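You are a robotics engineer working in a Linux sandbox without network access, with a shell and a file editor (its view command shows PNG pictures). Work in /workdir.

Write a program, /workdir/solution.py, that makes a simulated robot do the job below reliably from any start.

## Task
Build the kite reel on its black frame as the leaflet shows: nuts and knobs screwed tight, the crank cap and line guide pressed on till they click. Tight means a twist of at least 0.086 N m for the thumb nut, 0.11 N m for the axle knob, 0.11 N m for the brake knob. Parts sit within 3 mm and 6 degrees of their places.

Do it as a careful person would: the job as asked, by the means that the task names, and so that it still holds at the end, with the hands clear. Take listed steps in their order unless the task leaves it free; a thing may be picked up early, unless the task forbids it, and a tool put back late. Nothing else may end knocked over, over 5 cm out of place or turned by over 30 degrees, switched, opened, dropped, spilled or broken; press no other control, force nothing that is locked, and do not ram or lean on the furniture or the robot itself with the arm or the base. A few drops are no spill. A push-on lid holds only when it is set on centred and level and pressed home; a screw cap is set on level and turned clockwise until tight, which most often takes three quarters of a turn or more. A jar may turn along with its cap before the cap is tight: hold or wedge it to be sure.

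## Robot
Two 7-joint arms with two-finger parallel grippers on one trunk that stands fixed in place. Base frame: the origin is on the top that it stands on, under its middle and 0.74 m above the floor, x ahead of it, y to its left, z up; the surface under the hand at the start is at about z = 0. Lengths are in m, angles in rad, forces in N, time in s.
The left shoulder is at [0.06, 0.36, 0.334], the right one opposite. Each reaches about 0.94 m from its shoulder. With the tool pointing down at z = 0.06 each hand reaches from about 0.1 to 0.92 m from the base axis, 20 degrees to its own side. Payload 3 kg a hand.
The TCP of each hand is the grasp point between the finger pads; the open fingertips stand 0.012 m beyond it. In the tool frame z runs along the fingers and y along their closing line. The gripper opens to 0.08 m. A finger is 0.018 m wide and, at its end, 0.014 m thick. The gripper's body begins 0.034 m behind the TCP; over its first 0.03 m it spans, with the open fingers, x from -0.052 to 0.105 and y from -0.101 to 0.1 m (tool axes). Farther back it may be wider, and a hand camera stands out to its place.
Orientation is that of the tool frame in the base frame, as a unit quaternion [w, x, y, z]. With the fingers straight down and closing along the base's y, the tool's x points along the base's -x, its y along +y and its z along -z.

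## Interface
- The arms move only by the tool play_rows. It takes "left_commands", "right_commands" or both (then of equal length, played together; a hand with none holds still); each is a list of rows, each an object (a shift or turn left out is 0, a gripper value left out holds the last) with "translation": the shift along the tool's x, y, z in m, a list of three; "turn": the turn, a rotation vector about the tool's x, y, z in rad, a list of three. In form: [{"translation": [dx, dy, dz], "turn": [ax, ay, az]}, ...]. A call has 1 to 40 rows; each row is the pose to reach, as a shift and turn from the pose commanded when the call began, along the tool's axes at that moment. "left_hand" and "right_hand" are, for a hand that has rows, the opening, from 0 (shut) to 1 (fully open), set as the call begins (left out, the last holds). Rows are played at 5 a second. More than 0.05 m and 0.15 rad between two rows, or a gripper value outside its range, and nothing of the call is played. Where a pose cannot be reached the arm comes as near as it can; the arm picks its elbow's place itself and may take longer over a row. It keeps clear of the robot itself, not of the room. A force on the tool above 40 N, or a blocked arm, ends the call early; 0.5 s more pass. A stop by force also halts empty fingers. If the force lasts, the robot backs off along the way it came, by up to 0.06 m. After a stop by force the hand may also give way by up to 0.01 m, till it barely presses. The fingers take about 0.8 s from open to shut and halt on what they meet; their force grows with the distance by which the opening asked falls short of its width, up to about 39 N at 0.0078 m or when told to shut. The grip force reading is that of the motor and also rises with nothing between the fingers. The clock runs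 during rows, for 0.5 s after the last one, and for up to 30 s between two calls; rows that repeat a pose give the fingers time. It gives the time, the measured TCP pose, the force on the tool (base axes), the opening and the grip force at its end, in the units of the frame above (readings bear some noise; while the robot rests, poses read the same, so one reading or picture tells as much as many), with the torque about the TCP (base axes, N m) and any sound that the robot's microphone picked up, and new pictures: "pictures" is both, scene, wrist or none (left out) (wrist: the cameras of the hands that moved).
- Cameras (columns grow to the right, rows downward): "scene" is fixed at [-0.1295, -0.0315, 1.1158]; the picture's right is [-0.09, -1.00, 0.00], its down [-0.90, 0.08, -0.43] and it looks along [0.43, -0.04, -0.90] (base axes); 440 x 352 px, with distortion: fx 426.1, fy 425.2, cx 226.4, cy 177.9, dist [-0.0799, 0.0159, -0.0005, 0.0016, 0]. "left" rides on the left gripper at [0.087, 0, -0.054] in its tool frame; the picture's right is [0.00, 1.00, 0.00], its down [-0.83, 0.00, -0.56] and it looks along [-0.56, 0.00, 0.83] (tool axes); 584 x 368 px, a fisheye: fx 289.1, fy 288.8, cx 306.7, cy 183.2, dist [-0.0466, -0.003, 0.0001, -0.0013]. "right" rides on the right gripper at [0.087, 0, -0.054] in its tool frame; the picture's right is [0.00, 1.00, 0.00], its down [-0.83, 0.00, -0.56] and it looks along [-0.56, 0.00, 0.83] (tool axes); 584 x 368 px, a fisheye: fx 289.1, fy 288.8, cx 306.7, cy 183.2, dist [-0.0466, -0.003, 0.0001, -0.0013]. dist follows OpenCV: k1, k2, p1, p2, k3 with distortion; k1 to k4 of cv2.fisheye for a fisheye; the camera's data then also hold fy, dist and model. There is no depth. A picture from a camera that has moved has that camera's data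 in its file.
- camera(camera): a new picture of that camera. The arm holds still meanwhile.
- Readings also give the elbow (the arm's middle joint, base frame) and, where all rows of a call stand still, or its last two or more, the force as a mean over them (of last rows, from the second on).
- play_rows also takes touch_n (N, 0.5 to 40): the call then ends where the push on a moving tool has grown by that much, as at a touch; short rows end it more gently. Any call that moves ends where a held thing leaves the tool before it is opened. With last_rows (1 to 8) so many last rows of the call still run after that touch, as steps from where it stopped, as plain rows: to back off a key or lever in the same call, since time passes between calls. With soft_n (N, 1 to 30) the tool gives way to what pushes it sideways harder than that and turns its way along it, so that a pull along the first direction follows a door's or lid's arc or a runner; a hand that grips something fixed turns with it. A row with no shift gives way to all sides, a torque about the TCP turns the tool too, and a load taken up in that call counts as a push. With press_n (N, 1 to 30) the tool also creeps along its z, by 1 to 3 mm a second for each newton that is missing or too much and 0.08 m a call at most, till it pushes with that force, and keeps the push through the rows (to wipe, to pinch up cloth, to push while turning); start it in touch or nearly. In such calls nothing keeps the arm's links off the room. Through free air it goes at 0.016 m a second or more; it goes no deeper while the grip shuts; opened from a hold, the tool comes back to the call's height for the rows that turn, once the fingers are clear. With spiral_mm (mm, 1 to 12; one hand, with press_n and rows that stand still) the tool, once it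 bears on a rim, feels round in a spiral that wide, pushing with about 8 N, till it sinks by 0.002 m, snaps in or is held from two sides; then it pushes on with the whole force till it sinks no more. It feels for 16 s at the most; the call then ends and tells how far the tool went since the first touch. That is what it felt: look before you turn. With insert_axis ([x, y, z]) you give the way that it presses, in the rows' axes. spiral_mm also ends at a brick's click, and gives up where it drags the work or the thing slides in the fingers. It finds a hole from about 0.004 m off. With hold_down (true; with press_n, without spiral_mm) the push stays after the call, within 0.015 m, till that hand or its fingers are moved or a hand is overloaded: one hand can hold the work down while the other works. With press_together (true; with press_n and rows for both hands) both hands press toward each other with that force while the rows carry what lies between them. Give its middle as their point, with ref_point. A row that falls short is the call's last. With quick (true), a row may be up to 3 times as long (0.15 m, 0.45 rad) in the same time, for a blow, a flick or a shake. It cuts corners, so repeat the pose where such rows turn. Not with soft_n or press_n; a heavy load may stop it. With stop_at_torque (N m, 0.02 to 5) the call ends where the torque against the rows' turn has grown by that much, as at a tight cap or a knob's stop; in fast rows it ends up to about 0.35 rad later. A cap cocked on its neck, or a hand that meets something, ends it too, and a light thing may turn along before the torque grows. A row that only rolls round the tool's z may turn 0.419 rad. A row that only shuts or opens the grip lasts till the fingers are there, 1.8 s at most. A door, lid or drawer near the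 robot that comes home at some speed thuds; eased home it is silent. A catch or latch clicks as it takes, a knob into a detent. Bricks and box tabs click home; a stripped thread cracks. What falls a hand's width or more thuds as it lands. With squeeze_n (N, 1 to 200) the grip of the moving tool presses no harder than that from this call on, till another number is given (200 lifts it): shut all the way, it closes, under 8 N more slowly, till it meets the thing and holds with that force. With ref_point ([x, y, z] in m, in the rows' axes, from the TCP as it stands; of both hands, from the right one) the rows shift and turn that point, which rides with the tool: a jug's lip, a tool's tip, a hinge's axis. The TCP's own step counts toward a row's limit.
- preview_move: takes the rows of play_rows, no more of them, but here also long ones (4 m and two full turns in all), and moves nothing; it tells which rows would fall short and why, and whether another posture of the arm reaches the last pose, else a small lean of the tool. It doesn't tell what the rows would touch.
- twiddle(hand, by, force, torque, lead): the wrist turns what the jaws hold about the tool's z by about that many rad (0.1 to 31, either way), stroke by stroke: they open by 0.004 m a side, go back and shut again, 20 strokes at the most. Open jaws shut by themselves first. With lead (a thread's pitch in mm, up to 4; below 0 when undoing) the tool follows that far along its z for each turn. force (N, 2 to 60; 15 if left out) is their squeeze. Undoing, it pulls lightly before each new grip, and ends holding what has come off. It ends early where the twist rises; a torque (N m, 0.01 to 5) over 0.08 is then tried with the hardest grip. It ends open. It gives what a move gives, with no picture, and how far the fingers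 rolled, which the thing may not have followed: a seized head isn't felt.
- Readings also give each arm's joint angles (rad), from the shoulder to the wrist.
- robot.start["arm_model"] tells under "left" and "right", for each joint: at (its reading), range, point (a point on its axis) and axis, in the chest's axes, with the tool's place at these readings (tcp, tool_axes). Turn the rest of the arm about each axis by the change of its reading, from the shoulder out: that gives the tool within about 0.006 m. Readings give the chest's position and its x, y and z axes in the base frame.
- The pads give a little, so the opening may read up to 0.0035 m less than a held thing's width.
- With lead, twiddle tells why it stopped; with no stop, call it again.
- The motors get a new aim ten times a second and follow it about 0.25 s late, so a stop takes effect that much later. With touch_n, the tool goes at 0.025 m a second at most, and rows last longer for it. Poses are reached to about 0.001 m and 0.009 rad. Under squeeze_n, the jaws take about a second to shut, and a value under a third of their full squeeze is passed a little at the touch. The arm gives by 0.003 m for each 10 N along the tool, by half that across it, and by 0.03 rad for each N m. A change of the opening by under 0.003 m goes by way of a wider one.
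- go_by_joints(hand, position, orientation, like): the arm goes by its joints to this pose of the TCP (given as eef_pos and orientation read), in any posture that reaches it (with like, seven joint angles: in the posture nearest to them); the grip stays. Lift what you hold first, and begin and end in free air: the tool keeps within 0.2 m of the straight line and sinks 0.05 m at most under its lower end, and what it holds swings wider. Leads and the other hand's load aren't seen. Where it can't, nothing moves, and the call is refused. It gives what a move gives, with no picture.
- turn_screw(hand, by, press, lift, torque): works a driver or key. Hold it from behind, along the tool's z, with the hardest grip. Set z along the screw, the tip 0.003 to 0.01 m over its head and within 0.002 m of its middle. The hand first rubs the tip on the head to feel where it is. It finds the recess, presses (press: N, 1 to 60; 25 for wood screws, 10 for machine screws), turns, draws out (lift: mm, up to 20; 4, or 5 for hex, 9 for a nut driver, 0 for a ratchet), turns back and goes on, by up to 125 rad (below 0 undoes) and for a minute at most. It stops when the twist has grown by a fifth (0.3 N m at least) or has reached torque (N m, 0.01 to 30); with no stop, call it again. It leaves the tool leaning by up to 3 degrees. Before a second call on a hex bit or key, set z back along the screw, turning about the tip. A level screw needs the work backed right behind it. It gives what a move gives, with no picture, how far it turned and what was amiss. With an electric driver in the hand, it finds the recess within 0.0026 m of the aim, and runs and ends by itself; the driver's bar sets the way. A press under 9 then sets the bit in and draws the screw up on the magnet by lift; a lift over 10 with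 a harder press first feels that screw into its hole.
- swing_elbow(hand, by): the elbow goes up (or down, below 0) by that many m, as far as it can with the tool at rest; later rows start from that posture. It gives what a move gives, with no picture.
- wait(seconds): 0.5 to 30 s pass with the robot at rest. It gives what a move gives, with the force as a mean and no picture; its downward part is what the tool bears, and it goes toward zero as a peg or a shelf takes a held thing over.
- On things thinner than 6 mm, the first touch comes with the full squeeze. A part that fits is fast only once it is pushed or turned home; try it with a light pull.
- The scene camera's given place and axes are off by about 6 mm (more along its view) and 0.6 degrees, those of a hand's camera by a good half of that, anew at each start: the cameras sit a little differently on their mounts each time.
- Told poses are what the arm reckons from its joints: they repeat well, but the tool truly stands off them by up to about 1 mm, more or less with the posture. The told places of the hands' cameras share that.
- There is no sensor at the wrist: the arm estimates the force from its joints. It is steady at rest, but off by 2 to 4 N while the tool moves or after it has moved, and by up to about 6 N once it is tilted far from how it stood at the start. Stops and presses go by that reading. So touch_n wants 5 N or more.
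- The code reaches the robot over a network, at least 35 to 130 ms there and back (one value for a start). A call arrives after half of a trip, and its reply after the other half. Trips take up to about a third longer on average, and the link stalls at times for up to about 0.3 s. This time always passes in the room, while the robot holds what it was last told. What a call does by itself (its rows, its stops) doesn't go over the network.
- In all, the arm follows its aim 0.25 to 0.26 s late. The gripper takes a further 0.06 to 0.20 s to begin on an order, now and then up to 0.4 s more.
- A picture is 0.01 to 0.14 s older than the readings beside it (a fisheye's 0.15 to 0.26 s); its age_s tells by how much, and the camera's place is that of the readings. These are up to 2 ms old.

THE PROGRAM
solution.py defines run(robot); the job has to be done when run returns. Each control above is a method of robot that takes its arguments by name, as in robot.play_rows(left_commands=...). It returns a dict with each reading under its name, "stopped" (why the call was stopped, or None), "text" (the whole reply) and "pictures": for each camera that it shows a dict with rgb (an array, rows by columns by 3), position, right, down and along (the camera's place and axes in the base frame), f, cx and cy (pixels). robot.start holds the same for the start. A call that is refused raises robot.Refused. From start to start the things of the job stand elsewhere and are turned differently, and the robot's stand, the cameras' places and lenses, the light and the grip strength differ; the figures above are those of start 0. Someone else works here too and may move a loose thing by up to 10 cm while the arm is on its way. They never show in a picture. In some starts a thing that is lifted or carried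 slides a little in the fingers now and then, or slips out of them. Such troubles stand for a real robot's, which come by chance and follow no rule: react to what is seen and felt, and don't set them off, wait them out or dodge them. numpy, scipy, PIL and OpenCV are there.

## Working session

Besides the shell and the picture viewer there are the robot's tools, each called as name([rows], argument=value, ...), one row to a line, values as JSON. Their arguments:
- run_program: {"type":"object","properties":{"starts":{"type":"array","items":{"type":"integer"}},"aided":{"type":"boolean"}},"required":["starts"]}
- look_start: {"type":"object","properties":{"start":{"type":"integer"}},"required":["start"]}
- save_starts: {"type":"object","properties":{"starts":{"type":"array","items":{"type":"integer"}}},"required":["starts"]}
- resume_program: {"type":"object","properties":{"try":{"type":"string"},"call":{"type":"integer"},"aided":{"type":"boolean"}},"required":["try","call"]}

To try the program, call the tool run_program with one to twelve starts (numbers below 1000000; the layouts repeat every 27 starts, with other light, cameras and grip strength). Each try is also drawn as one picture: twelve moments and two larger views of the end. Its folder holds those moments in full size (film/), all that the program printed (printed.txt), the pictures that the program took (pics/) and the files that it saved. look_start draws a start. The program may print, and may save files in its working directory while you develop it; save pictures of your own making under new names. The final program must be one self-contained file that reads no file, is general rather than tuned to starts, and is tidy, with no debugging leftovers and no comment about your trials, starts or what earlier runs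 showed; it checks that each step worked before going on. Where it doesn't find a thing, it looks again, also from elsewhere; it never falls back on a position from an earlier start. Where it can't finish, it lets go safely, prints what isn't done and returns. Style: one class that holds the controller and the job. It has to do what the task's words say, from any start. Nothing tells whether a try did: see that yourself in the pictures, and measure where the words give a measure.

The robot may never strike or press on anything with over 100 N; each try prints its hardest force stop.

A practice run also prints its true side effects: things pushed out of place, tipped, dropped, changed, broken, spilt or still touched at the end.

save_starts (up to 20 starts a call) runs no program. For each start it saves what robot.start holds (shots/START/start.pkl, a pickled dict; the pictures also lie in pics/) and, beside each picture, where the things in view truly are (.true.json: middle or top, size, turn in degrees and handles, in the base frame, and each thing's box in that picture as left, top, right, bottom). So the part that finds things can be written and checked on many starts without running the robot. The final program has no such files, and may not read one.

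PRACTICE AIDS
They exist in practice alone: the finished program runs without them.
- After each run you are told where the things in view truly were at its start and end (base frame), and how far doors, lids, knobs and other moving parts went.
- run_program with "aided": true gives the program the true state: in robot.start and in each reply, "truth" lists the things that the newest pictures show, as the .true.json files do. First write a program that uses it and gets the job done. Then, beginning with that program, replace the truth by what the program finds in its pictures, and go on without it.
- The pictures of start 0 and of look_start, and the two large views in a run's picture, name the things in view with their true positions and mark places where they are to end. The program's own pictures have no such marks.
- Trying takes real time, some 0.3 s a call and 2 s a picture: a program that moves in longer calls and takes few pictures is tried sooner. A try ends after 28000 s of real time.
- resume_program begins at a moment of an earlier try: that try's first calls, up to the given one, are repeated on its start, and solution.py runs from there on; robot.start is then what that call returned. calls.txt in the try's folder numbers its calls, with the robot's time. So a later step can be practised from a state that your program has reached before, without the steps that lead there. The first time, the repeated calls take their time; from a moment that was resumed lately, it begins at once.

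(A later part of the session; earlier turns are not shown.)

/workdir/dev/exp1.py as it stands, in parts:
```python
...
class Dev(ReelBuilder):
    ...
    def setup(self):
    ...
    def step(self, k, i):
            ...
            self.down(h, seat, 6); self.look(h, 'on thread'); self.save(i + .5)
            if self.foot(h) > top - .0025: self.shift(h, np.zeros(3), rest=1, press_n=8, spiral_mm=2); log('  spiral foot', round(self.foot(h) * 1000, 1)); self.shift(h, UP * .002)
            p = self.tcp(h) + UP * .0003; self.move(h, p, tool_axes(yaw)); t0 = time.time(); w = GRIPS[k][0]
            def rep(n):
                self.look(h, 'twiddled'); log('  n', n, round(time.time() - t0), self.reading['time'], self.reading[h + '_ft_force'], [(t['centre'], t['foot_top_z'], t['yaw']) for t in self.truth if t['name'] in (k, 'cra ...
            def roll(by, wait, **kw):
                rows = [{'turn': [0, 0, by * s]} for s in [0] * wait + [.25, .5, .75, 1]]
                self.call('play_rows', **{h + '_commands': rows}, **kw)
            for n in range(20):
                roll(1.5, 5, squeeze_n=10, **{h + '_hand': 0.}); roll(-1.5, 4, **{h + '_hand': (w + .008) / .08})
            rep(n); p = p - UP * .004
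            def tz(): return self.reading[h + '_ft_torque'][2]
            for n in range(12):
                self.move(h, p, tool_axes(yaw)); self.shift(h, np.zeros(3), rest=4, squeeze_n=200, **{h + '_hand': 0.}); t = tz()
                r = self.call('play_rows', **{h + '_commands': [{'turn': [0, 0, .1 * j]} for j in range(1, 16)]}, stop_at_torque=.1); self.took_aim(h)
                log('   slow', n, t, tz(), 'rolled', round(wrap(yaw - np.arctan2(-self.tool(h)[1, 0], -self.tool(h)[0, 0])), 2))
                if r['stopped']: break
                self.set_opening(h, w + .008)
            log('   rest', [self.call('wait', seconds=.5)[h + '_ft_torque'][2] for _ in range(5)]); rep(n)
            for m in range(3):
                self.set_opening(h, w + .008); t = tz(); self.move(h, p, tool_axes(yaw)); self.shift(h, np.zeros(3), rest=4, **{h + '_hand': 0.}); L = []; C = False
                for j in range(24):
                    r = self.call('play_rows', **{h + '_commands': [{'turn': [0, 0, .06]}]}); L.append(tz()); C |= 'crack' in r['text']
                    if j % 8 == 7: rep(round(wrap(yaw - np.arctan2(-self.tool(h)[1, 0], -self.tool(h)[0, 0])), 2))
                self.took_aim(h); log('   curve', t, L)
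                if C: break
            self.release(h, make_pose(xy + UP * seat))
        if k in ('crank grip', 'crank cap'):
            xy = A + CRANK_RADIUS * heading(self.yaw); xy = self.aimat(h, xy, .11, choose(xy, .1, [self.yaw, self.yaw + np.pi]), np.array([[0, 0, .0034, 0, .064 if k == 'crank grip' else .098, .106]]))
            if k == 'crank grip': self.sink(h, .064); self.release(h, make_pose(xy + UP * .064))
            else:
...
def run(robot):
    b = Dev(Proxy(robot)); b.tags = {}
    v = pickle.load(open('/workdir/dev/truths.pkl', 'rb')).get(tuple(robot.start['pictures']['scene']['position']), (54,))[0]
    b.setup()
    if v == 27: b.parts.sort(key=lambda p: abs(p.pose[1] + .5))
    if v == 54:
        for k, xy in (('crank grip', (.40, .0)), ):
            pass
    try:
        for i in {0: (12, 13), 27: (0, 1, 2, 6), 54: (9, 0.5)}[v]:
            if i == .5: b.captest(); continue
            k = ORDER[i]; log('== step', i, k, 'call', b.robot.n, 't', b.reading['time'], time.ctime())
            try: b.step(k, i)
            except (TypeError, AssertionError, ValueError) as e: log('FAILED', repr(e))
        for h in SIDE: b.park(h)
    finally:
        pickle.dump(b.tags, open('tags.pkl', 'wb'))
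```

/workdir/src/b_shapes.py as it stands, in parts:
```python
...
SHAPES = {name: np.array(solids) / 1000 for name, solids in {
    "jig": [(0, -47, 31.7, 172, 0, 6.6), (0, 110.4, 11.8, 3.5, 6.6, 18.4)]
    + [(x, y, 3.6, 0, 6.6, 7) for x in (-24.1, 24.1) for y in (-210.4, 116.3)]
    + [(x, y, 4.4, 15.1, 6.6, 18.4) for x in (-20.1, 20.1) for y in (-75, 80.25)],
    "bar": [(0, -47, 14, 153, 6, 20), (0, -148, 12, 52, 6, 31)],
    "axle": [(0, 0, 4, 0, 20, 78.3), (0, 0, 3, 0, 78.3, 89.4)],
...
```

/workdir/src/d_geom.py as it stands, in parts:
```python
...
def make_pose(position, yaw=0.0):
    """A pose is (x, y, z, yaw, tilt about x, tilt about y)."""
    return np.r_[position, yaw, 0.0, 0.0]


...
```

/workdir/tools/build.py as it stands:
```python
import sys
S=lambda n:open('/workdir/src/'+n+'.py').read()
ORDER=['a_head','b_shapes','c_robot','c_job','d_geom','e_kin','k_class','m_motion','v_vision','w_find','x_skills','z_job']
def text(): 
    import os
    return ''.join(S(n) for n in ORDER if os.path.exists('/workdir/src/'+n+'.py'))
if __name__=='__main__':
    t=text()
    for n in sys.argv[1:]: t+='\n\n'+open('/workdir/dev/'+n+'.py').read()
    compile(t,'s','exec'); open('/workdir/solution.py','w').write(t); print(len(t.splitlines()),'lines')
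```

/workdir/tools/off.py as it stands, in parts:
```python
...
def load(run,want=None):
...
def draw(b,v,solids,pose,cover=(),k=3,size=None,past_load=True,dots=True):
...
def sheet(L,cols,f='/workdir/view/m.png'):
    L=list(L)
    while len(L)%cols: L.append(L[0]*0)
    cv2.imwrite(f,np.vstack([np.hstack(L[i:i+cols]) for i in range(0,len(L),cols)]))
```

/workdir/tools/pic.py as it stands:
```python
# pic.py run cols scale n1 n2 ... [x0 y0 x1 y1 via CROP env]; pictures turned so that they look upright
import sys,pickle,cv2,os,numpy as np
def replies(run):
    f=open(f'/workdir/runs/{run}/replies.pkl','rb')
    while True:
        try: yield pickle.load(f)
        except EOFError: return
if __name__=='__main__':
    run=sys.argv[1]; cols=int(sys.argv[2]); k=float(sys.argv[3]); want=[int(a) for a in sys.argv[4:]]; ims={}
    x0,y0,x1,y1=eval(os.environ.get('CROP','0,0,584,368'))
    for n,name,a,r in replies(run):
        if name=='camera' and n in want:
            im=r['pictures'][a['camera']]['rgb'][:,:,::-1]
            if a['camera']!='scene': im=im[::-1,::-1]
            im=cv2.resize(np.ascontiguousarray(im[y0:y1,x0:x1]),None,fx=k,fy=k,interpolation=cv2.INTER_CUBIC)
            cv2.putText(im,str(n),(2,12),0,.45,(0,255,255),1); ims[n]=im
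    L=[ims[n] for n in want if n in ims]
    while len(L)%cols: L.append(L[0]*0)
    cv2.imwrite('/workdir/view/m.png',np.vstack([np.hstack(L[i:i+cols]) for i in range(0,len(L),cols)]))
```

run_program(starts=[0,27,54], aided=true)

```text
start 0: the program crashed; ended at 135 s after 101 calls; force stops 0; side effects: reel brake is still touched; picture: runs/023_start0/film.png
truly, at the start (base frame, m): reel spacer middle [0.451, -0.102, 0.005], turned -179.0 degrees; studded flange middle [0.429, 0.158, 0.022], turned -86.0 degrees; line spool middle [0.254, 0.297, 0.013], turned -49.0 degrees; crank flange middle [0.42, -0.374, 0.023], turned 40.0 degrees; ball bearing middle [0.445, 0.366, 0.004], turned -153.0 degrees; ball bearing middle [0.497, -0.064, 0.004], turned 21.0 degrees; crank grip middle [0.244, -0.064, 0.017], turned -37.0 degrees; thumb nut middle [0.25, -0.182, 0.009], turned 112.0 degrees; thumb nut middle [0.408, -0.221, 0.009], turned -7.0 degrees; thumb nut middle [0.409, -0.514, 0.009], turned -22.0 degrees; axle knob middle [0.527, -0.573, 0.01], turned -166.0 degrees; brake knob middle [0.332, -0.597, 0.011], turned -93.0 degrees; crank cap middle [0.224, 0.156, 0.006], turned 74.0 degrees; line guide middle [0.228, -0.108, 0.02], turned 159.0 degrees; leaflet middle [0.646, -0.096, 0.133], turned -90.0 degrees; reel frame middle [0.335, -0.107, 0.048], turned -90.0 degrees
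truly, at the end (base frame, m): reel spacer middle [0.451, -0.102, 0.005], turned -179.0 degrees; studded flange middle [0.429, 0.158, 0.022], turned -86.0 degrees; line spool middle [0.254, 0.297, 0.013], turned -49.0 degrees; crank flange middle [0.42, -0.374, 0.023], turned 40.0 degrees; ball bearing middle [0.445, 0.366, 0.004], turned -153.0 degrees; ball bearing middle [0.497, -0.064, 0.004], turned 21.0 degrees; crank grip middle [0.244, -0.064, 0.017], turned -37.0 degrees; thumb nut middle [0.25, -0.182, 0.009], turned 112.0 degrees; thumb nut middle [0.408, -0.221, 0.009], turned -7.0 degrees; thumb nut middle [0.409, -0.514, 0.009], turned -22.0 degrees; axle knob middle [0.527, -0.573, 0.01], turned -166.0 degrees; brake knob middle [0.332, -0.598, 0.162], turned -93.0 degrees; crank cap middle [0.224, 0.156, 0.006], turned 74.0 degrees; line guide middle [0.228, -0.108, 0.02], turned 159.0 degrees
Traceback (most recent call last):
  File "solution.py", line 865, in run
    try: b.step(k, i)
         ~~~~~~^^^^^^
  File "solution.py", line 806, in step
    a = self.yaw + STUD_ANGLES[(i - 6) % 3]
        ^^^^^^^^
AttributeError: 'Dev' object has no attribute 'yaw'

start 27: the program ran to its end; ended at 669 s after 476 calls; force stops 1, the hardest at 47 N; side effects: none; picture: runs/023_start27/film.png
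truly, at the start (base frame, m): reel spacer middle [0.451, -0.102, 0.005], turned -179.0 degrees; studded flange middle [0.429, 0.158, 0.022], turned -87.0 degrees; line spool middle [0.254, 0.297, 0.013], turned -49.0 degrees; crank flange middle [0.419, -0.374, 0.023], turned 40.0 degrees; ball bearing middle [0.445, 0.366, 0.004], turned -153.0 degrees; ball bearing middle [0.497, -0.064, 0.004], turned 21.0 degrees; crank grip middle [0.244, -0.064, 0.017], turned -37.0 degrees; thumb nut middle [0.25, -0.182, 0.009], turned 112.0 degrees; thumb nut middle [0.408, -0.221, 0.009], turned -7.0 degrees; thumb nut middle [0.408, -0.514, 0.009], turned -22.0 degrees; axle knob middle [0.527, -0.574, 0.01], turned -166.0 degrees; brake knob middle [0.332, -0.597, 0.011], turned -93.0 degrees; crank cap middle [0.224, 0.156, 0.006], turned 74.0 degrees; line guide middle [0.228, -0.108, 0.02], turned 159.0 degrees; leaflet middle [0.646, -0.096, 0.133], turned -90.0 degrees; reel frame middle [0.335, -0.107, 0.048], turned -90.0 degrees
truly, at the end (base frame, m): studded flange middle [0.336, -0.06, 0.052], turned -62.0 degrees; line spool middle [0.254, 0.297, 0.013], turned -49.0 degrees; crank flange middle [0.419, -0.374, 0.023], turned 40.0 degrees; ball bearing middle [0.445, 0.366, 0.004], turned -153.0 degrees; ball bearing middle [0.336, -0.06, 0.05], turned 58.0 degrees; crank grip middle [0.244, -0.064, 0.017], turned -37.0 degrees; thumb nut middle [0.25, -0.182, 0.009], turned 112.0 degrees; thumb nut middle [0.408, -0.221, 0.009], turned -7.0 degrees; thumb nut middle [0.335, -0.1, 0.072], turned 140.0 degrees; axle knob middle [0.527, -0.574, 0.01], turned -166.0 degrees; brake knob middle [0.332, -0.597, 0.011], turned -93.0 degrees; crank cap middle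 [0.224, 0.156, 0.006], turned 74.0 degrees; line guide middle [0.228, -0.108, 0.02], turned 159.0 degrees

start 54: the program crashed; ended at 133 s after 100 calls; force stops 0; side effects: reel axle knob is still touched; picture: runs/023_start54/film.png
truly, at the start (base frame, m): reel spacer middle [0.451, -0.102, 0.005], turned -179.0 degrees; studded flange middle [0.429, 0.158, 0.022], turned -86.0 degrees; line spool middle [0.254, 0.297, 0.013], turned -49.0 degrees; crank flange middle [0.42, -0.374, 0.023], turned 40.0 degrees; ball bearing middle [0.445, 0.366, 0.004], turned -153.0 degrees; ball bearing middle [0.497, -0.064, 0.004], turned 21.0 degrees; crank grip middle [0.244, -0.064, 0.017], turned -37.0 degrees; thumb nut middle [0.25, -0.182, 0.009], turned 112.0 degrees; thumb nut middle [0.408, -0.221, 0.009], turned -7.0 degrees; thumb nut middle [0.409, -0.514, 0.009], turned -22.0 degrees; axle knob middle [0.527, -0.573, 0.01], turned -166.0 degrees; brake knob middle [0.332, -0.597, 0.011], turned -93.0 degrees; line guide middle [0.228, -0.108, 0.02], turned 159.0 degrees; leaflet middle [0.646, -0.096, 0.133], turned -90.0 degrees; reel frame middle [0.335, -0.107, 0.048], turned -90.0 degrees
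truly, at the end (base frame, m): reel spacer middle [0.451, -0.102, 0.005], turned -179.0 degrees; studded flange middle [0.429, 0.158, 0.022], turned -86.0 degrees; line spool middle [0.254, 0.297, 0.013], turned -49.0 degrees; crank flange middle [0.42, -0.374, 0.023], turned 40.0 degrees; ball bearing middle [0.445, 0.366, 0.004], turned -153.0 degrees; ball bearing middle [0.497, -0.064, 0.004], turned 21.0 degrees; crank grip middle [0.244, -0.064, 0.017], turned -37.0 degrees; thumb nut middle [0.25, -0.182, 0.009], turned 112.0 degrees; thumb nut middle [0.408, -0.221, 0.009], turned -7.0 degrees; thumb nut middle [0.409, -0.514, 0.009], turned -22.0 degrees; axle knob middle [0.527, -0.574, 0.162], turned -166.0 degrees; brake knob middle [0.332, -0.597, 0.011], turned -93.0 degrees; crank cap middle [0.224, 0.156, 0.006], turned 74.0 degrees; line guide middle [0.228, -0.108, 0.02], turned 159.0 degrees
Traceback (most recent call last):
  File "solution.py", line 865, in run
    try: b.step(k, i)
         ~~~~~~^^^^^^
  File "solution.py", line 806, in step
    a = self.yaw + STUD_ANGLES[(i - 6) % 3]
        ^^^^^^^^
AttributeError: 'Dev' object has no attribute 'yaw'
```

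```bash
cd /workdir; for r in runs/023_start*; do echo $r; cut -c1-400 $r/log.txt | sed "s/ T \[[^]]*\]//; s/{'hand.*}//; s/play_rows //" | grep -v 'in hand\|at grasp\|touch_n.: 10}.*[0-9] $\|saved\|settled\|reel frame\|grasp lean 0$\|  width' | cut -c1-230; done
```

```text
runs/023_start0
left [-0.07 -0.33  0.28  4.81 -1.89 -1.22] [-3.3  -0.36  0.14  1.62  9.56 -3.35] 0.7786156299702267
right [ 0.57 -1.05 -0.29 -2.79 -1.35 -1.86] [ 0.86  0.46  5.21  0.9   6.75 -2.69] 0.7237847243198854
== step 12 brake knob call 68 t 95.4 Wed Dec 23 19:33:23 2026
brake knob right fit [ 0.19 -0.96 -0.21  0.    0.    0.  ] 0.64
runs/023_start27
left [-0.28 -0.31  0.13  2.99 -1.2  -1.37] [ 2.75 -2.6  -1.12 -0.25 -1.32 -3.05] 0.7860549741807572
right [-0.85 -0.66 -0.65  3.1  -0.67 -1.13] [-2.51 -3.33 -5.57 -3.35  6.52 -0.42] 0.7593417865308146
== step 0 spacer call 68 t 96.3 Wed Dec 23 19:33:23 2026
spacer right fit [-0.54 -0.2  -0.23  0.    0.    0.  ] 0.91
MOVED spacer
spacer right fit [-1.1  -0.68  0.03  0.    0.    0.  ] 0.92
   #127 {'touch_n': 6} [333.7 -60.2  92.8] F [0.0, -1.4, 1.3] w 0.021 stopped in row 7 (right hand): TOUCH
  down to 0.041999999999999996 foot 77.7
   #128 {'press_n': 10, 'spiral_mm': 2} [333.4 -60.5  56.1] F [0.7, 0.4, 1.0] w 0.021 the right tool went since the first touch: [-0.0011, -0.0012, 0.0002] | stopped in row 2 (right hand): it sank and bears again, or is held from 
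  spiral foot 41.0
  TRUTH reel spacer [0.334, -0.061, 0.025] [0.02, 0.03] -141.0 0
== step 1 studded flange call 136 t 188.7 Wed Dec 23 19:34:18 2026
yaw vs truth 29.999999999999996
studded flange left fit [ -0.29  -0.32  -0.05 516.96   0.     0.  ] 0.81
   #176 {'touch_n': 6} [335.3 -60.4  55.8] F [0.6, 0.6, 1.9] w 0.0336 stopped in row 23 (left hand): TOUCH
  down to 0.028999999999999998 foot 31.5
  TRUTH studded flange [0.336, -0.06, 0.052] [0.03, 0.074] -90.0 0
== step 2 bearing call 184 t 250.5 Wed Dec 23 19:34:54 2026
bearing right fit [-0.53 -0.55 -0.73  0.    0.    0.  ] 0.77
   #231 {'touch_n': 6} [334.6 -61.8  92.6] F [-0.6, -0.7, 1.4] w 0.0202 stopped in row 7 (right hand): TOUCH
  down to 0.044 foot 77.0
   #232 {'press_n': 10, 'spiral_mm': 2} [334.5 -60.4  65. ] F [-1.0, -1.1, 2.6] w 0.0202 the right tool went since the first touch: [-0.0005, 0.0011, -0.0275] | stopped in row 2 (right hand): it sank and bears again, or is held fr
  spiral foot 49.4
   #233 {'touch_n': 6} [334.5 -60.4  65.3] F [-0.8, -1.1, 2.8] w 0.0202 stopped in row 2 (right hand): TOUCH
  down to 0.044 foot 49.7
   #234 {'press_n': 10, 'spiral_mm': 3} [334.4 -58.9  65.2] F [0.5, -2.1, 2.2] w 0.0202 the right tool went since the first touch: [-0.0003, 0.0014, 0.0001] | stopped in row 2 (right hand): it sank and bears again, or is held from
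  spiral foot 49.6
   #235 {'touch_n': 6} [334.5 -59.1  65.1] F [0.1, -1.3, 1.5] w 0.0202 stopped in row 3 (right hand): TOUCH
  down to 0.044 foot 49.5
   #236 {'press_n': 10, 'spiral_mm': 4} [334.7 -60.1  64.7] F [-0.5, -1.3, 2.5] w 0.0202 the right tool went since the first touch: [0.0001, -0.0012, -0.0001] | stopped in row 2 (right hand): it sank and bears again, or is held fr
  spiral foot 49.1
  TRUTH ball bearing [0.335, -0.061, 0.055] [0.05, 0.059] 14.0 5
== step 6 thumb nut call 244 t 332.9 Wed Dec 23 19:35:57 2026
  reel yaw [180.   179.95] [0.35 0.13 0.05] 0.72
thumb nut right fit [-1.   -0.75 -0.16  0.    0.    0.  ] 0.77
  target [ 1.54 -0.04  0.  ] 0.84
  target [0.83 0.05 0.  ] 0.75
  target [ 1.61 -0.01 -0.36] 0.8
   #296 {'touch_n': 6} [315.3 -96.7  85.7] F [-1.4, -0.2, 2.3] w 0.0176 stopped in row 6 (right hand): TOUCH
  down to 0.064 foot 67.7
  n 19 108 509.2 [0.7, -1.0, 0.4] [([0.316, -0.097, 0.073], [0.065, 0.082], -172.0)]
   slow 0 0.1 0.07 rolled 1.5
   slow 1 0.04 0.03 rolled 1.5
   slow 2 0.05 0.0 rolled 1.5
   slow 3 0.08 0.03 rolled 1.5
   #360 {'stop_at_torque': 0.1} [315.2 -96.8  81.6] F [0.4, -0.6, 1.4] w 0.0179 stopped in row 3 (right hand): the torque grew by the amount asked; the commanded pose is now the measured one
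   slow 4 0.01 0.07 rolled 0.16
   rest [0.05, 0.06, 0.04, 0.03, 0.02]
  n 4 166 564.8 [0.5, -1.0, 1.4] [([0.315, -0.097, 0.072], [0.064, 0.081], -172.0)]
  n 0.49 187 577.3 [-0.6, -0.3, 1.3] [([0.315, -0.096, 0.072], [0.064, 0.081], 159.0)]
  n 0.97 201 585.3 [-1.0, -0.1, 2.2] [([0.316, -0.096, 0.072], [0.064, 0.081], 132.0)]
  n 1.43 216 593.5 [-6.2, 4.6, 4.5] [([0.315, -0.095, 0.072], [0.064, 0.081], 107.0)]
   curve 0.03 [0.07, 0.06, 0.09, 0.05, 0.04, 0.08, 0.12, -0.02, -0.02, 0.11, 0.05, 0.08, 0.02, -0.03, -0.08, 0.05, 0.1, -0.04, 0.03, 0.21, 0.2, 0.2, 0.37, 0.35]
  n 0.48 235 609.2 [-9.8, -0.2, 7.1] [([0.315, -0.092, 0.073], [0.063, 0.083], 101.0)]
  n 0.96 251 617.4 [-16.2, -16.4, 17.4] [([0.32, -0.093, 0.075], [0.066, 0.084], 111.0)]
   #426 {} [ 314.7 -102.8   82.2] F [-1.5, -5.0, 1.4] w 0.0 stopped in row 1 (right hand): the held thing left the tool; the commanded pose is now the measured one
  n 1.46 261 626.0 [-1.2, -0.7, 1.1] [([0.336, -0.1, 0.072], [0.064, 0.081], 143.0)]
   curve -0.06 [0.14, 0.1, 0.16, 0.21, 0.32, 0.32, 0.42, 0.34, 0.48, 0.41, 0.38, 0.37, 0.32, 0.09, 0.24, 0.29, -0.04, 0.12, 0.08, -0.11, 0.09, 0.0, 0.02, 0.0]
   #435 {} [ 315.2 -110.3   84.3] F [-0.6, -5.0, 4.2] w 0.0311 stopped in row 12 (right hand): the force on the tool passed its limit at 47 N (the readings are from after the stop); the commanded pose is now the measured one
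  n 0.98 282 640.4 [-1.5, -4.0, 2.7] [([0.329, -0.098, 0.073], [0.064, 0.081], 131.0)]
  n 1.46 298 648.6 [-0.7, -0.7, 1.1] [([0.33, -0.099, 0.072], [0.064, 0.081], 134.0)]
  n 1.93 314 656.6 [-0.2, -1.1, 1.3] [([0.335, -0.1, 0.072], [0.064, 0.081], 140.0)]
   curve 0.03 [0.01, -0.12, -0.06, -0.02, 0.01, -0.01, 0.05, 0.01, 0.04, 0.09, 0.07, 0.0, 0.02, 0.07, -0.06, -0.01, 0.05, 0.06, -0.09, 0.08, 0.01, 0.01, 0.02, 0.08]
  TRUTH thumb nut [0.335, -0.1, 0.072] [0.064, 0.081] 140.0 0
runs/023_start54
left [-0.45  0.83 -0.31  1.36 -0.27  1.3 ] [ 3.25  1.24 -4.73  3.26 10.28  1.04] 0.8101354126471143
right [-1.2  -0.24 -1.02 -1.04 -1.38  0.25] [ 2.19 -3.58 -2.24  4.03  7.12  2.46] 0.7389637890965083
== step 9 axle knob call 67 t 93.1 Wed Dec 23 19:33:22 2026
axle knob right fit [-1.39 -0.44 -1.04  0.    0.    0.  ] 0.72
```

```bash
cd /workdir
python3 - <<'E'
s=open('dev/exp1.py').read()
s=s.replace("{0: (12, 13), 27: (0, 1, 2, 6), 54: (9, 0.5)}[v]","{0: (13,), 27: (9,), 54: (0.5,)}[v]").replace("    b.setup()\n    if v == 27","    b.setup(); b.yaw = 0\n    if v == 27")
s=s.replace("for n in range(20):\n                roll","for n in range(23):\n                roll").replace("stop_at_torque=.1)","stop_at_torque=.22)").replace("for m in range(3):","for m in range(1):").replace("for j in range(24):","for j in range(8):").replace("[0, 0, .06]","[0, 0, .04]")
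open('dev/exp1.py','w').write(s)
E
python3 tools/build.py proxy exp1
```

```text
869 lines
```

run_program(starts=[0,27,54], aided=true)

```text
start 0: the program ran to its end; ended at 172 s after 132 calls; force stops 0; side effects: none; picture: runs/024_start0/film.png
truly, at the start (base frame, m): reel spacer middle [0.451, -0.102, 0.005], turned -179.0 degrees; studded flange middle [0.429, 0.158, 0.022], turned -86.0 degrees; line spool middle [0.254, 0.297, 0.013], turned -49.0 degrees; crank flange middle [0.42, -0.374, 0.023], turned 40.0 degrees; ball bearing middle [0.445, 0.366, 0.004], turned -153.0 degrees; ball bearing middle [0.497, -0.064, 0.004], turned 21.0 degrees; crank grip middle [0.244, -0.064, 0.017], turned -37.0 degrees; thumb nut middle [0.25, -0.182, 0.009], turned 112.0 degrees; thumb nut middle [0.408, -0.221, 0.009], turned -7.0 degrees; thumb nut middle [0.409, -0.514, 0.009], turned -22.0 degrees; axle knob middle [0.527, -0.573, 0.01], turned -166.0 degrees; brake knob middle [0.332, -0.597, 0.011], turned -93.0 degrees; crank cap middle [0.224, 0.156, 0.006], turned 74.0 degrees; line guide middle [0.228, -0.108, 0.02], turned 159.0 degrees; leaflet middle [0.646, -0.096, 0.133], turned -90.0 degrees; reel frame middle [0.335, -0.107, 0.048], turned -90.0 degrees
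truly, at the end (base frame, m): reel spacer middle [0.451, -0.102, 0.005], turned -179.0 degrees; studded flange middle [0.429, 0.158, 0.022], turned -86.0 degrees; line spool middle [0.254, 0.297, 0.013], turned -49.0 degrees; crank flange middle [0.42, -0.374, 0.023], turned 40.0 degrees; ball bearing middle [0.445, 0.366, 0.004], turned -153.0 degrees; ball bearing middle [0.497, -0.064, 0.004], turned 21.0 degrees; crank grip middle [0.244, -0.064, 0.017], turned -37.0 degrees; thumb nut middle [0.25, -0.182, 0.009], turned 112.0 degrees; thumb nut middle [0.408, -0.221, 0.009], turned -7.0 degrees; thumb nut middle [0.409, -0.514, 0.009], turned -22.0 degrees; axle knob middle [0.527, -0.573, 0.01], turned -166.0 degrees; brake knob middle [0.332, -0.597, 0.011], turned -93.0 degrees; crank cap middle [0.224, 0.156, 0.006], turned 74.0 degrees; line guide middle [0.331, 0.027, 0.052], turned 90.0 degrees

start 27: the program ran to its end; ended at 318 s after 195 calls; force stops 0; side effects: none; picture: runs/024_start27/film.png
truly, at the start (base frame, m): reel spacer middle [0.451, -0.102, 0.005], turned -179.0 degrees; studded flange middle [0.429, 0.158, 0.022], turned -87.0 degrees; line spool middle [0.254, 0.297, 0.013], turned -49.0 degrees; crank flange middle [0.419, -0.374, 0.023], turned 40.0 degrees; ball bearing middle [0.445, 0.366, 0.004], turned -153.0 degrees; ball bearing middle [0.497, -0.064, 0.004], turned 21.0 degrees; crank grip middle [0.244, -0.064, 0.017], turned -37.0 degrees; thumb nut middle [0.25, -0.182, 0.009], turned 112.0 degrees; thumb nut middle [0.408, -0.221, 0.009], turned -7.0 degrees; thumb nut middle [0.408, -0.514, 0.009], turned -22.0 degrees; axle knob middle [0.527, -0.574, 0.01], turned -166.0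 degrees; brake knob middle [0.332, -0.597, 0.011], turned -93.0 degrees; crank cap middle [0.224, 0.156, 0.006], turned 74.0 degrees; line guide middle [0.228, -0.108, 0.02], turned 159.0 degrees; leaflet middle [0.646, -0.096, 0.133], turned -90.0 degrees; reel frame middle [0.335, -0.107, 0.048], turned -90.0 degrees
truly, at the end (base frame, m): reel spacer middle [0.451, -0.102, 0.005], turned -179.0 degrees; studded flange middle [0.429, 0.158, 0.022], turned -87.0 degrees; line spool middle [0.254, 0.297, 0.013], turned -49.0 degrees; crank flange middle [0.419, -0.374, 0.023], turned 40.0 degrees; ball bearing middle [0.445, 0.366, 0.004], turned -153.0 degrees; ball bearing middle [0.497, -0.064, 0.004], turned 21.0 degrees; crank grip middle [0.244, -0.064, 0.017], turned -37.0 degrees; thumb nut middle [0.25, -0.182, 0.009], turned 112.0 degrees; thumb nut middle [0.408, -0.221, 0.009], turned -7.0 degrees; thumb nut middle [0.408, -0.514, 0.009], turned -22.0 degrees; axle knob middle [0.335, -0.06, 0.089], turned -54.0 degrees; brake knob middle [0.332, -0.597, 0.011], turned -93.0 degrees; crank cap middle [0.224, 0.156, 0.006], turned 74.0 degrees; line guide middle [0.228, -0.108, 0.02], turned 159.0 degrees

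start 54: the program ran to its end; ended at 253 s after 188 calls; force stops 0; side effects: none; picture: runs/024_start54/film.png
truly, at the start (base frame, m): reel spacer middle [0.451, -0.102, 0.005], turned -179.0 degrees; studded flange middle [0.429, 0.158, 0.022], turned -86.0 degrees; line spool middle [0.254, 0.297, 0.013], turned -49.0 degrees; crank flange middle [0.42, -0.374, 0.023], turned 40.0 degrees; ball bearing middle [0.445, 0.366, 0.004], turned -153.0 degrees; ball bearing middle [0.497, -0.064, 0.004], turned 21.0 degrees; crank grip middle [0.244, -0.064, 0.017], turned -37.0 degrees; thumb nut middle [0.25, -0.182, 0.009], turned 112.0 degrees; thumb nut middle [0.408, -0.221, 0.009], turned -7.0 degrees; thumb nut middle [0.409, -0.514, 0.009], turned -22.0 degrees; axle knob middle [0.527, -0.573, 0.01], turned -166.0 degrees; brake knob middle [0.332, -0.597, 0.011], turned -93.0 degrees; line guide middle [0.228, -0.108, 0.02], turned 159.0 degrees; leaflet middle [0.646, -0.096, 0.133], turned -90.0 degrees; reel frame middle [0.335, -0.107, 0.048], turned -90.0 degrees
truly, at the end (base frame, m): reel spacer middle [0.451, -0.102, 0.005], turned -179.0 degrees; studded flange middle [0.429, 0.158, 0.022], turned -86.0 degrees; line spool middle [0.254, 0.297, 0.013], turned -49.0 degrees; crank flange middle [0.421, -0.38, 0.023], turned 40.0 degrees; ball bearing middle [0.445, 0.366, 0.004], turned -153.0 degrees; ball bearing middle [0.497, -0.064, 0.004], turned 21.0 degrees; crank grip middle [0.458, -0.424, 0.021], turned -69.0 degrees; thumb nut middle [0.25, -0.182, 0.009], turned 112.0 degrees; thumb nut middle [0.408, -0.221, 0.009], turned -7.0 degrees; thumb nut middle [0.409, -0.514, 0.009], turned -22.0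 degrees; axle knob middle [0.527, -0.573, 0.01], turned -166.0 degrees; brake knob middle [0.332, -0.597, 0.011], turned -93.0 degrees; crank cap middle [0.458, -0.424, 0.045], turned 72.0 degrees; line guide middle [0.228, -0.108, 0.02], turned 159.0 degrees
```

```bash
cd /workdir; for r in runs/024_start*; do echo $r; cut -c1-400 $r/log.txt | sed "s/ T \[[^]]*\]//; s/{'hand.*}//; s/play_rows //" | grep -v 'at grasp\|touch_n.: 10}.*[0-9] $\|saved\|settled\|grasp lean 0$\|^left\|^right' | cut -c1-230; done
```

```text
runs/024_start0
== step 13 line guide call 67 t 93.6 Wed Dec 23 19:44:56 2026
line guide right fit [ 0.46 -1.3  -0.14 -9.5   0.    0.  ] 0.83
  width 0.0212 38.8 [0.6, -0.7, 1.7]
  in hand [ 0.08 -0.05 34.36] [-0.35 -0.33 -0.13  0.   -0.   -0.05] 0.47 F [0.7, -1.5, -0.6]
  in hand [-0.87  0.27 34.31] [ 0.32 -0.94  0.06  0.    0.02  0.02] 0.5 F [1.2, -0.6, 1.2]
  in hand [-1.47  0.14 34.26] [-0.13 -0.6   0.05  0.    0.03  0.02] 0.53 F [0.1, -1.2, 0.8]
  target [-5.3  -3.12  0.  ] 0.54
  target [-4.82 -4.46  0.  ] 0.35
  target [-5.24 -4.37 -0.46] 0.35
   #109 {'touch_n': 6} [331.6  27.1  66.1] F [1.3, -1.1, 1.8] w 0.0212 stopped in row 4 (right hand): TOUCH
  down to 0.014 foot 31.8
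   #111 {'touch_n': 10} [330.6  27.   66.2] F [1.2, -1.6, 1.5] w 0.0212 stopped in row 2 (right hand): TOUCH
  down to 0.014 foot 31.9
   #113 {'touch_n': 14} [330.5  27.5  66.4] F [1.1, -1.4, 1.7] w 0.0212 stopped in row 3 (right hand): TOUCH
  down to 0.014 foot 32.1
   #115 {'touch_n': 18} [331.1  27.5  65.9] F [0.9, -1.9, 2.7] w 0.0212 stopped in row 4 (right hand): TOUCH
  down to 0.014 foot 31.6
   #117 {'touch_n': 24} [331.  28.  66.] F [1.1, -1.5, 3.4] w 0.0212 stopped in row 5 (right hand): TOUCH
  down to 0.014 foot 31.7
   #119 {'touch_n': 30} [331.2  27.5  65.9] F [0.9, -1.7, 4.2] w 0.0212 stopped in row 5 (right hand): TOUCH
  down to 0.014 foot 31.6
  TRUTH line guide [0.331, 0.027, 0.052] [0.032, 0.072] 90.0 0
  TRUTH reel frame [0.335, -0.107, 0.048] [0.006, 0.09] -90.0 0
runs/024_start27
== step 9 axle knob call 67 t 94.7 Wed Dec 23 19:44:57 2026
axle knob right fit [-0.46 -1.15 -0.59  0.    0.    0.  ] 0.76
  width 0.0291 40.9 [-0.1, -0.3, 0.7]
  in hand [-0.31 -0.47 19.59] [ 0.53 -0.89  0.06  0.    0.01  0.02] 0.83 F [0.3, -0.3, 1.3]
  in hand [ 0.13 -0.7  19.78] [-0.44 -0.23 -0.19  0.    0.01  0.  ] 0.79 F [0.0, -1.1, 1.5]
  in hand [-0.47 -0.75 19.71] [ 0.61 -0.05  0.07  0.    0.01  0.04] 0.82 F [-0.2, 0.1, 0.1]
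  target [0.99 0.01 0.  ] 0.56
  target [-0.28  0.18  0.  ] 0.65
  target [ 0.03  0.15 -0.31] 0.66
   #111 {'touch_n': 6} [333.8 -59.4 103.5] F [-0.9, -1.2, 2.5] w 0.0283 stopped in row 6 (right hand): TOUCH
  down to 0.078 foot 83.8
  n 22 104 280.1 [-0.4, -1.3, 0.4] [([0.335, -0.06, 0.089], [0.079, 0.099], -14.0)]
   #165 {'stop_at_torque': 0.22} [334.2 -59.7  99.9] F [0.4, -1.5, 1.0] w 0.0283 stopped in row 5 (right hand): the torque grew by the amount asked; the commanded pose is now the measured one
   slow 0 -0.01 0.14 rolled 0.38
   rest [0.13, 0.14, 0.11, 0.11, 0.1]
  n 0 115 292.2 [-0.1, -1.1, 0.3] [([0.335, -0.06, 0.089], [0.079, 0.099], -36.0)]
  n 0.32 129 305.1 [0.2, -0.6, 1.4] [([0.335, -0.06, 0.089], [0.079, 0.099], -54.0)]
   curve 0.12 [0.19, 0.21, 0.16, -0.01, 0.06, 0.06, 0.02, -0.04]
  TRUTH axle knob [0.335, -0.06, 0.089] [0.079, 0.099] -54.0 0
  TRUTH reel frame [0.335, -0.107, 0.048] [0.006, 0.09] -90.0 0
runs/024_start54
crank grip right fit [-0.68 -0.27 -0.63  0.    0.    0.  ] 0.96
  width 0.0182 26.0 [-0.7, -0.2, 0.4]
  in hand [-1.01  0.82 30.12] [0.03 1.26 0.11 0.   0.07 0.06] 0.74 F [-2.4, -0.1, -0.9]
  in hand [-0.5   0.26 30.08] [-0.51 -0.56  0.04  0.    0.13  0.01] 0.92 F [-0.7, 0.7, 1.0]
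  in hand [-0.15  0.36 30.08] [-0.35  0.09  0.01  0.    0.1  -0.01] 0.9 F [-1.5, -0.8, 0.7]
  target [1.62 0.32 0.  ] 0.57
  target [1.69 0.18 0.  ] 0.7
  target [1.62 0.23 0.06] 0.62
   #112 {'touch_n': 6} [ 455.  -418.6   74.1] F [-1.0, 0.6, -0.2] w 0.0182 stopped in row 4 (right hand): TOUCH
  down to 0.002 foot 44.0
   #113 {'press_n': 10, 'spiral_mm': 2} [ 455.9 -420.7   33.5] F [1.5, 1.5, 6.8] w 0.0182 the right tool went since the first touch: [0.001, -0.0023, 0.0]
  spiral foot 3.4
  TRUTH reel frame [0.335, -0.107, 0.048] [0.006, 0.09] -90.0 0
[{'name': 'crank grip', 'centre': [0.457, -0.42, 0.021], 'size': [0.02, 0.02, 0.034], 'yaw': -68.0, 'tilt': 0, 'foot_top_z': [0.004, 0.038]}]
crank cap right fit [-1.    0.1  -0.41  0.    0.    0.  ] 0.93
  width 0.0149 25.6 [-1.5, -0.9, 0.4]
  in hand [-0.11  0.31 15.09] [ 0.2   0.6   0.06  0.   -0.   -0.01] 0.98 F [-0.5, -0.9, 0.1]
  in hand [-0.16  0.05 15.07] [ 0.05 -0.26  0.03  0.    0.   -0.01] 0.98 F [-1.4, -0.6, 1.9]
  in hand [ 0.18  0.06 15.15] [-0.35  0.01 -0.08  0.   -0.   -0.01] 0.98 F [-1.8, -1.0, 2.0]
  target [-0.45 -2.08  0.  ] 0.51
  target [ 0.14 -2.48  0.  ] 0.46
  target [-0.55 -2.39  0.39] 0.43
   #168 {'touch_n': 6} [ 456.  -420.5   54.6] F [-1.3, -1.5, 1.7] w 0.0149 stopped in row 6 (right hand): TOUCH
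  down to 0.034 foot 39.4
   #170 {'touch_n': 10} [ 456.4 -420.3   53.3] F [-1.9, -1.1, 0.4] w 0.0149 heard: snap | stopped in row 3 (right hand): TOUCH
  down to 0.034 foot 38.1
   #172 {'touch_n': 14} [ 456.4 -420.9   53.2] F [-3.4, -1.5, 11.1] w 0.0149 
  down to 0.034 foot 38.0
   #174 {'touch_n': 18} [ 456.5 -420.8   52.2] F [-5.9, -0.9, 18.6] w 0.0146 
  down to 0.034 foot 37.0
   #176 {'touch_n': 24} [ 456.9 -420.8   52.1] F [-7.5, 0.1, 24.3] w 0.0147 
  down to 0.034 foot 36.9
   #178 {'touch_n': 30} [ 457.4 -420.9   52.1] F [-4.1, -0.1, 27.8] w 0.0147 
  down to 0.034 foot 36.9
  TRUTH reel frame [0.335, -0.107, 0.048] [0.006, 0.09] -90.0 0
[{'name': 'crank cap', 'centre': [0.458, -0.424, 0.045], 'size': [0.016, 0.016, 0.012], 'yaw': 72.0, 'tilt': 0, 'foot_top_z': [0.039, 0.051]}]
```

```bash
cd /workdir
python3 - <<'E'
import pickle
t=pickle.load(open('runs/024_start0/tags.pkl','rb')); print({k:v for k,v in t.items() if k>=85})
E
cd tools; python3 - <<'E'
from off import *
import pickle
t=pickle.load(open('/workdir/runs/024_start0/tags.pkl','rb'))
st=pickle.load(open('/workdir/runs/024_start0/state13.pkl','rb')) if 0 else None
N=[k for k,v in t.items() if v=='held'][1:]+[k for k,v in t.items() if v=='cal'][-4:-2]
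b,V=load('024_start0',lambda n:n in N); b.mount['right']=np.array([.86,.46,5.21,.9,6.75,-2.69])/1000
L=[]
for dots in (0,1):
  for n in N:
    v=V[n]; v.image=255*(v.image.clip(0)/255)**.6 if not dots else v.image
    L.append(draw(b,v,SHAPES['socket'],make_pose([.3355,-.061,0]),k=4,size=(450,420),dots=dots))
sheet(L,4)
E
```

```text
{85: 'line guide', 92: 'line guide', 97: 'held', 103: 'held', 107: 'held', 125: 'after line guide', 128: 'after line guide'}
```

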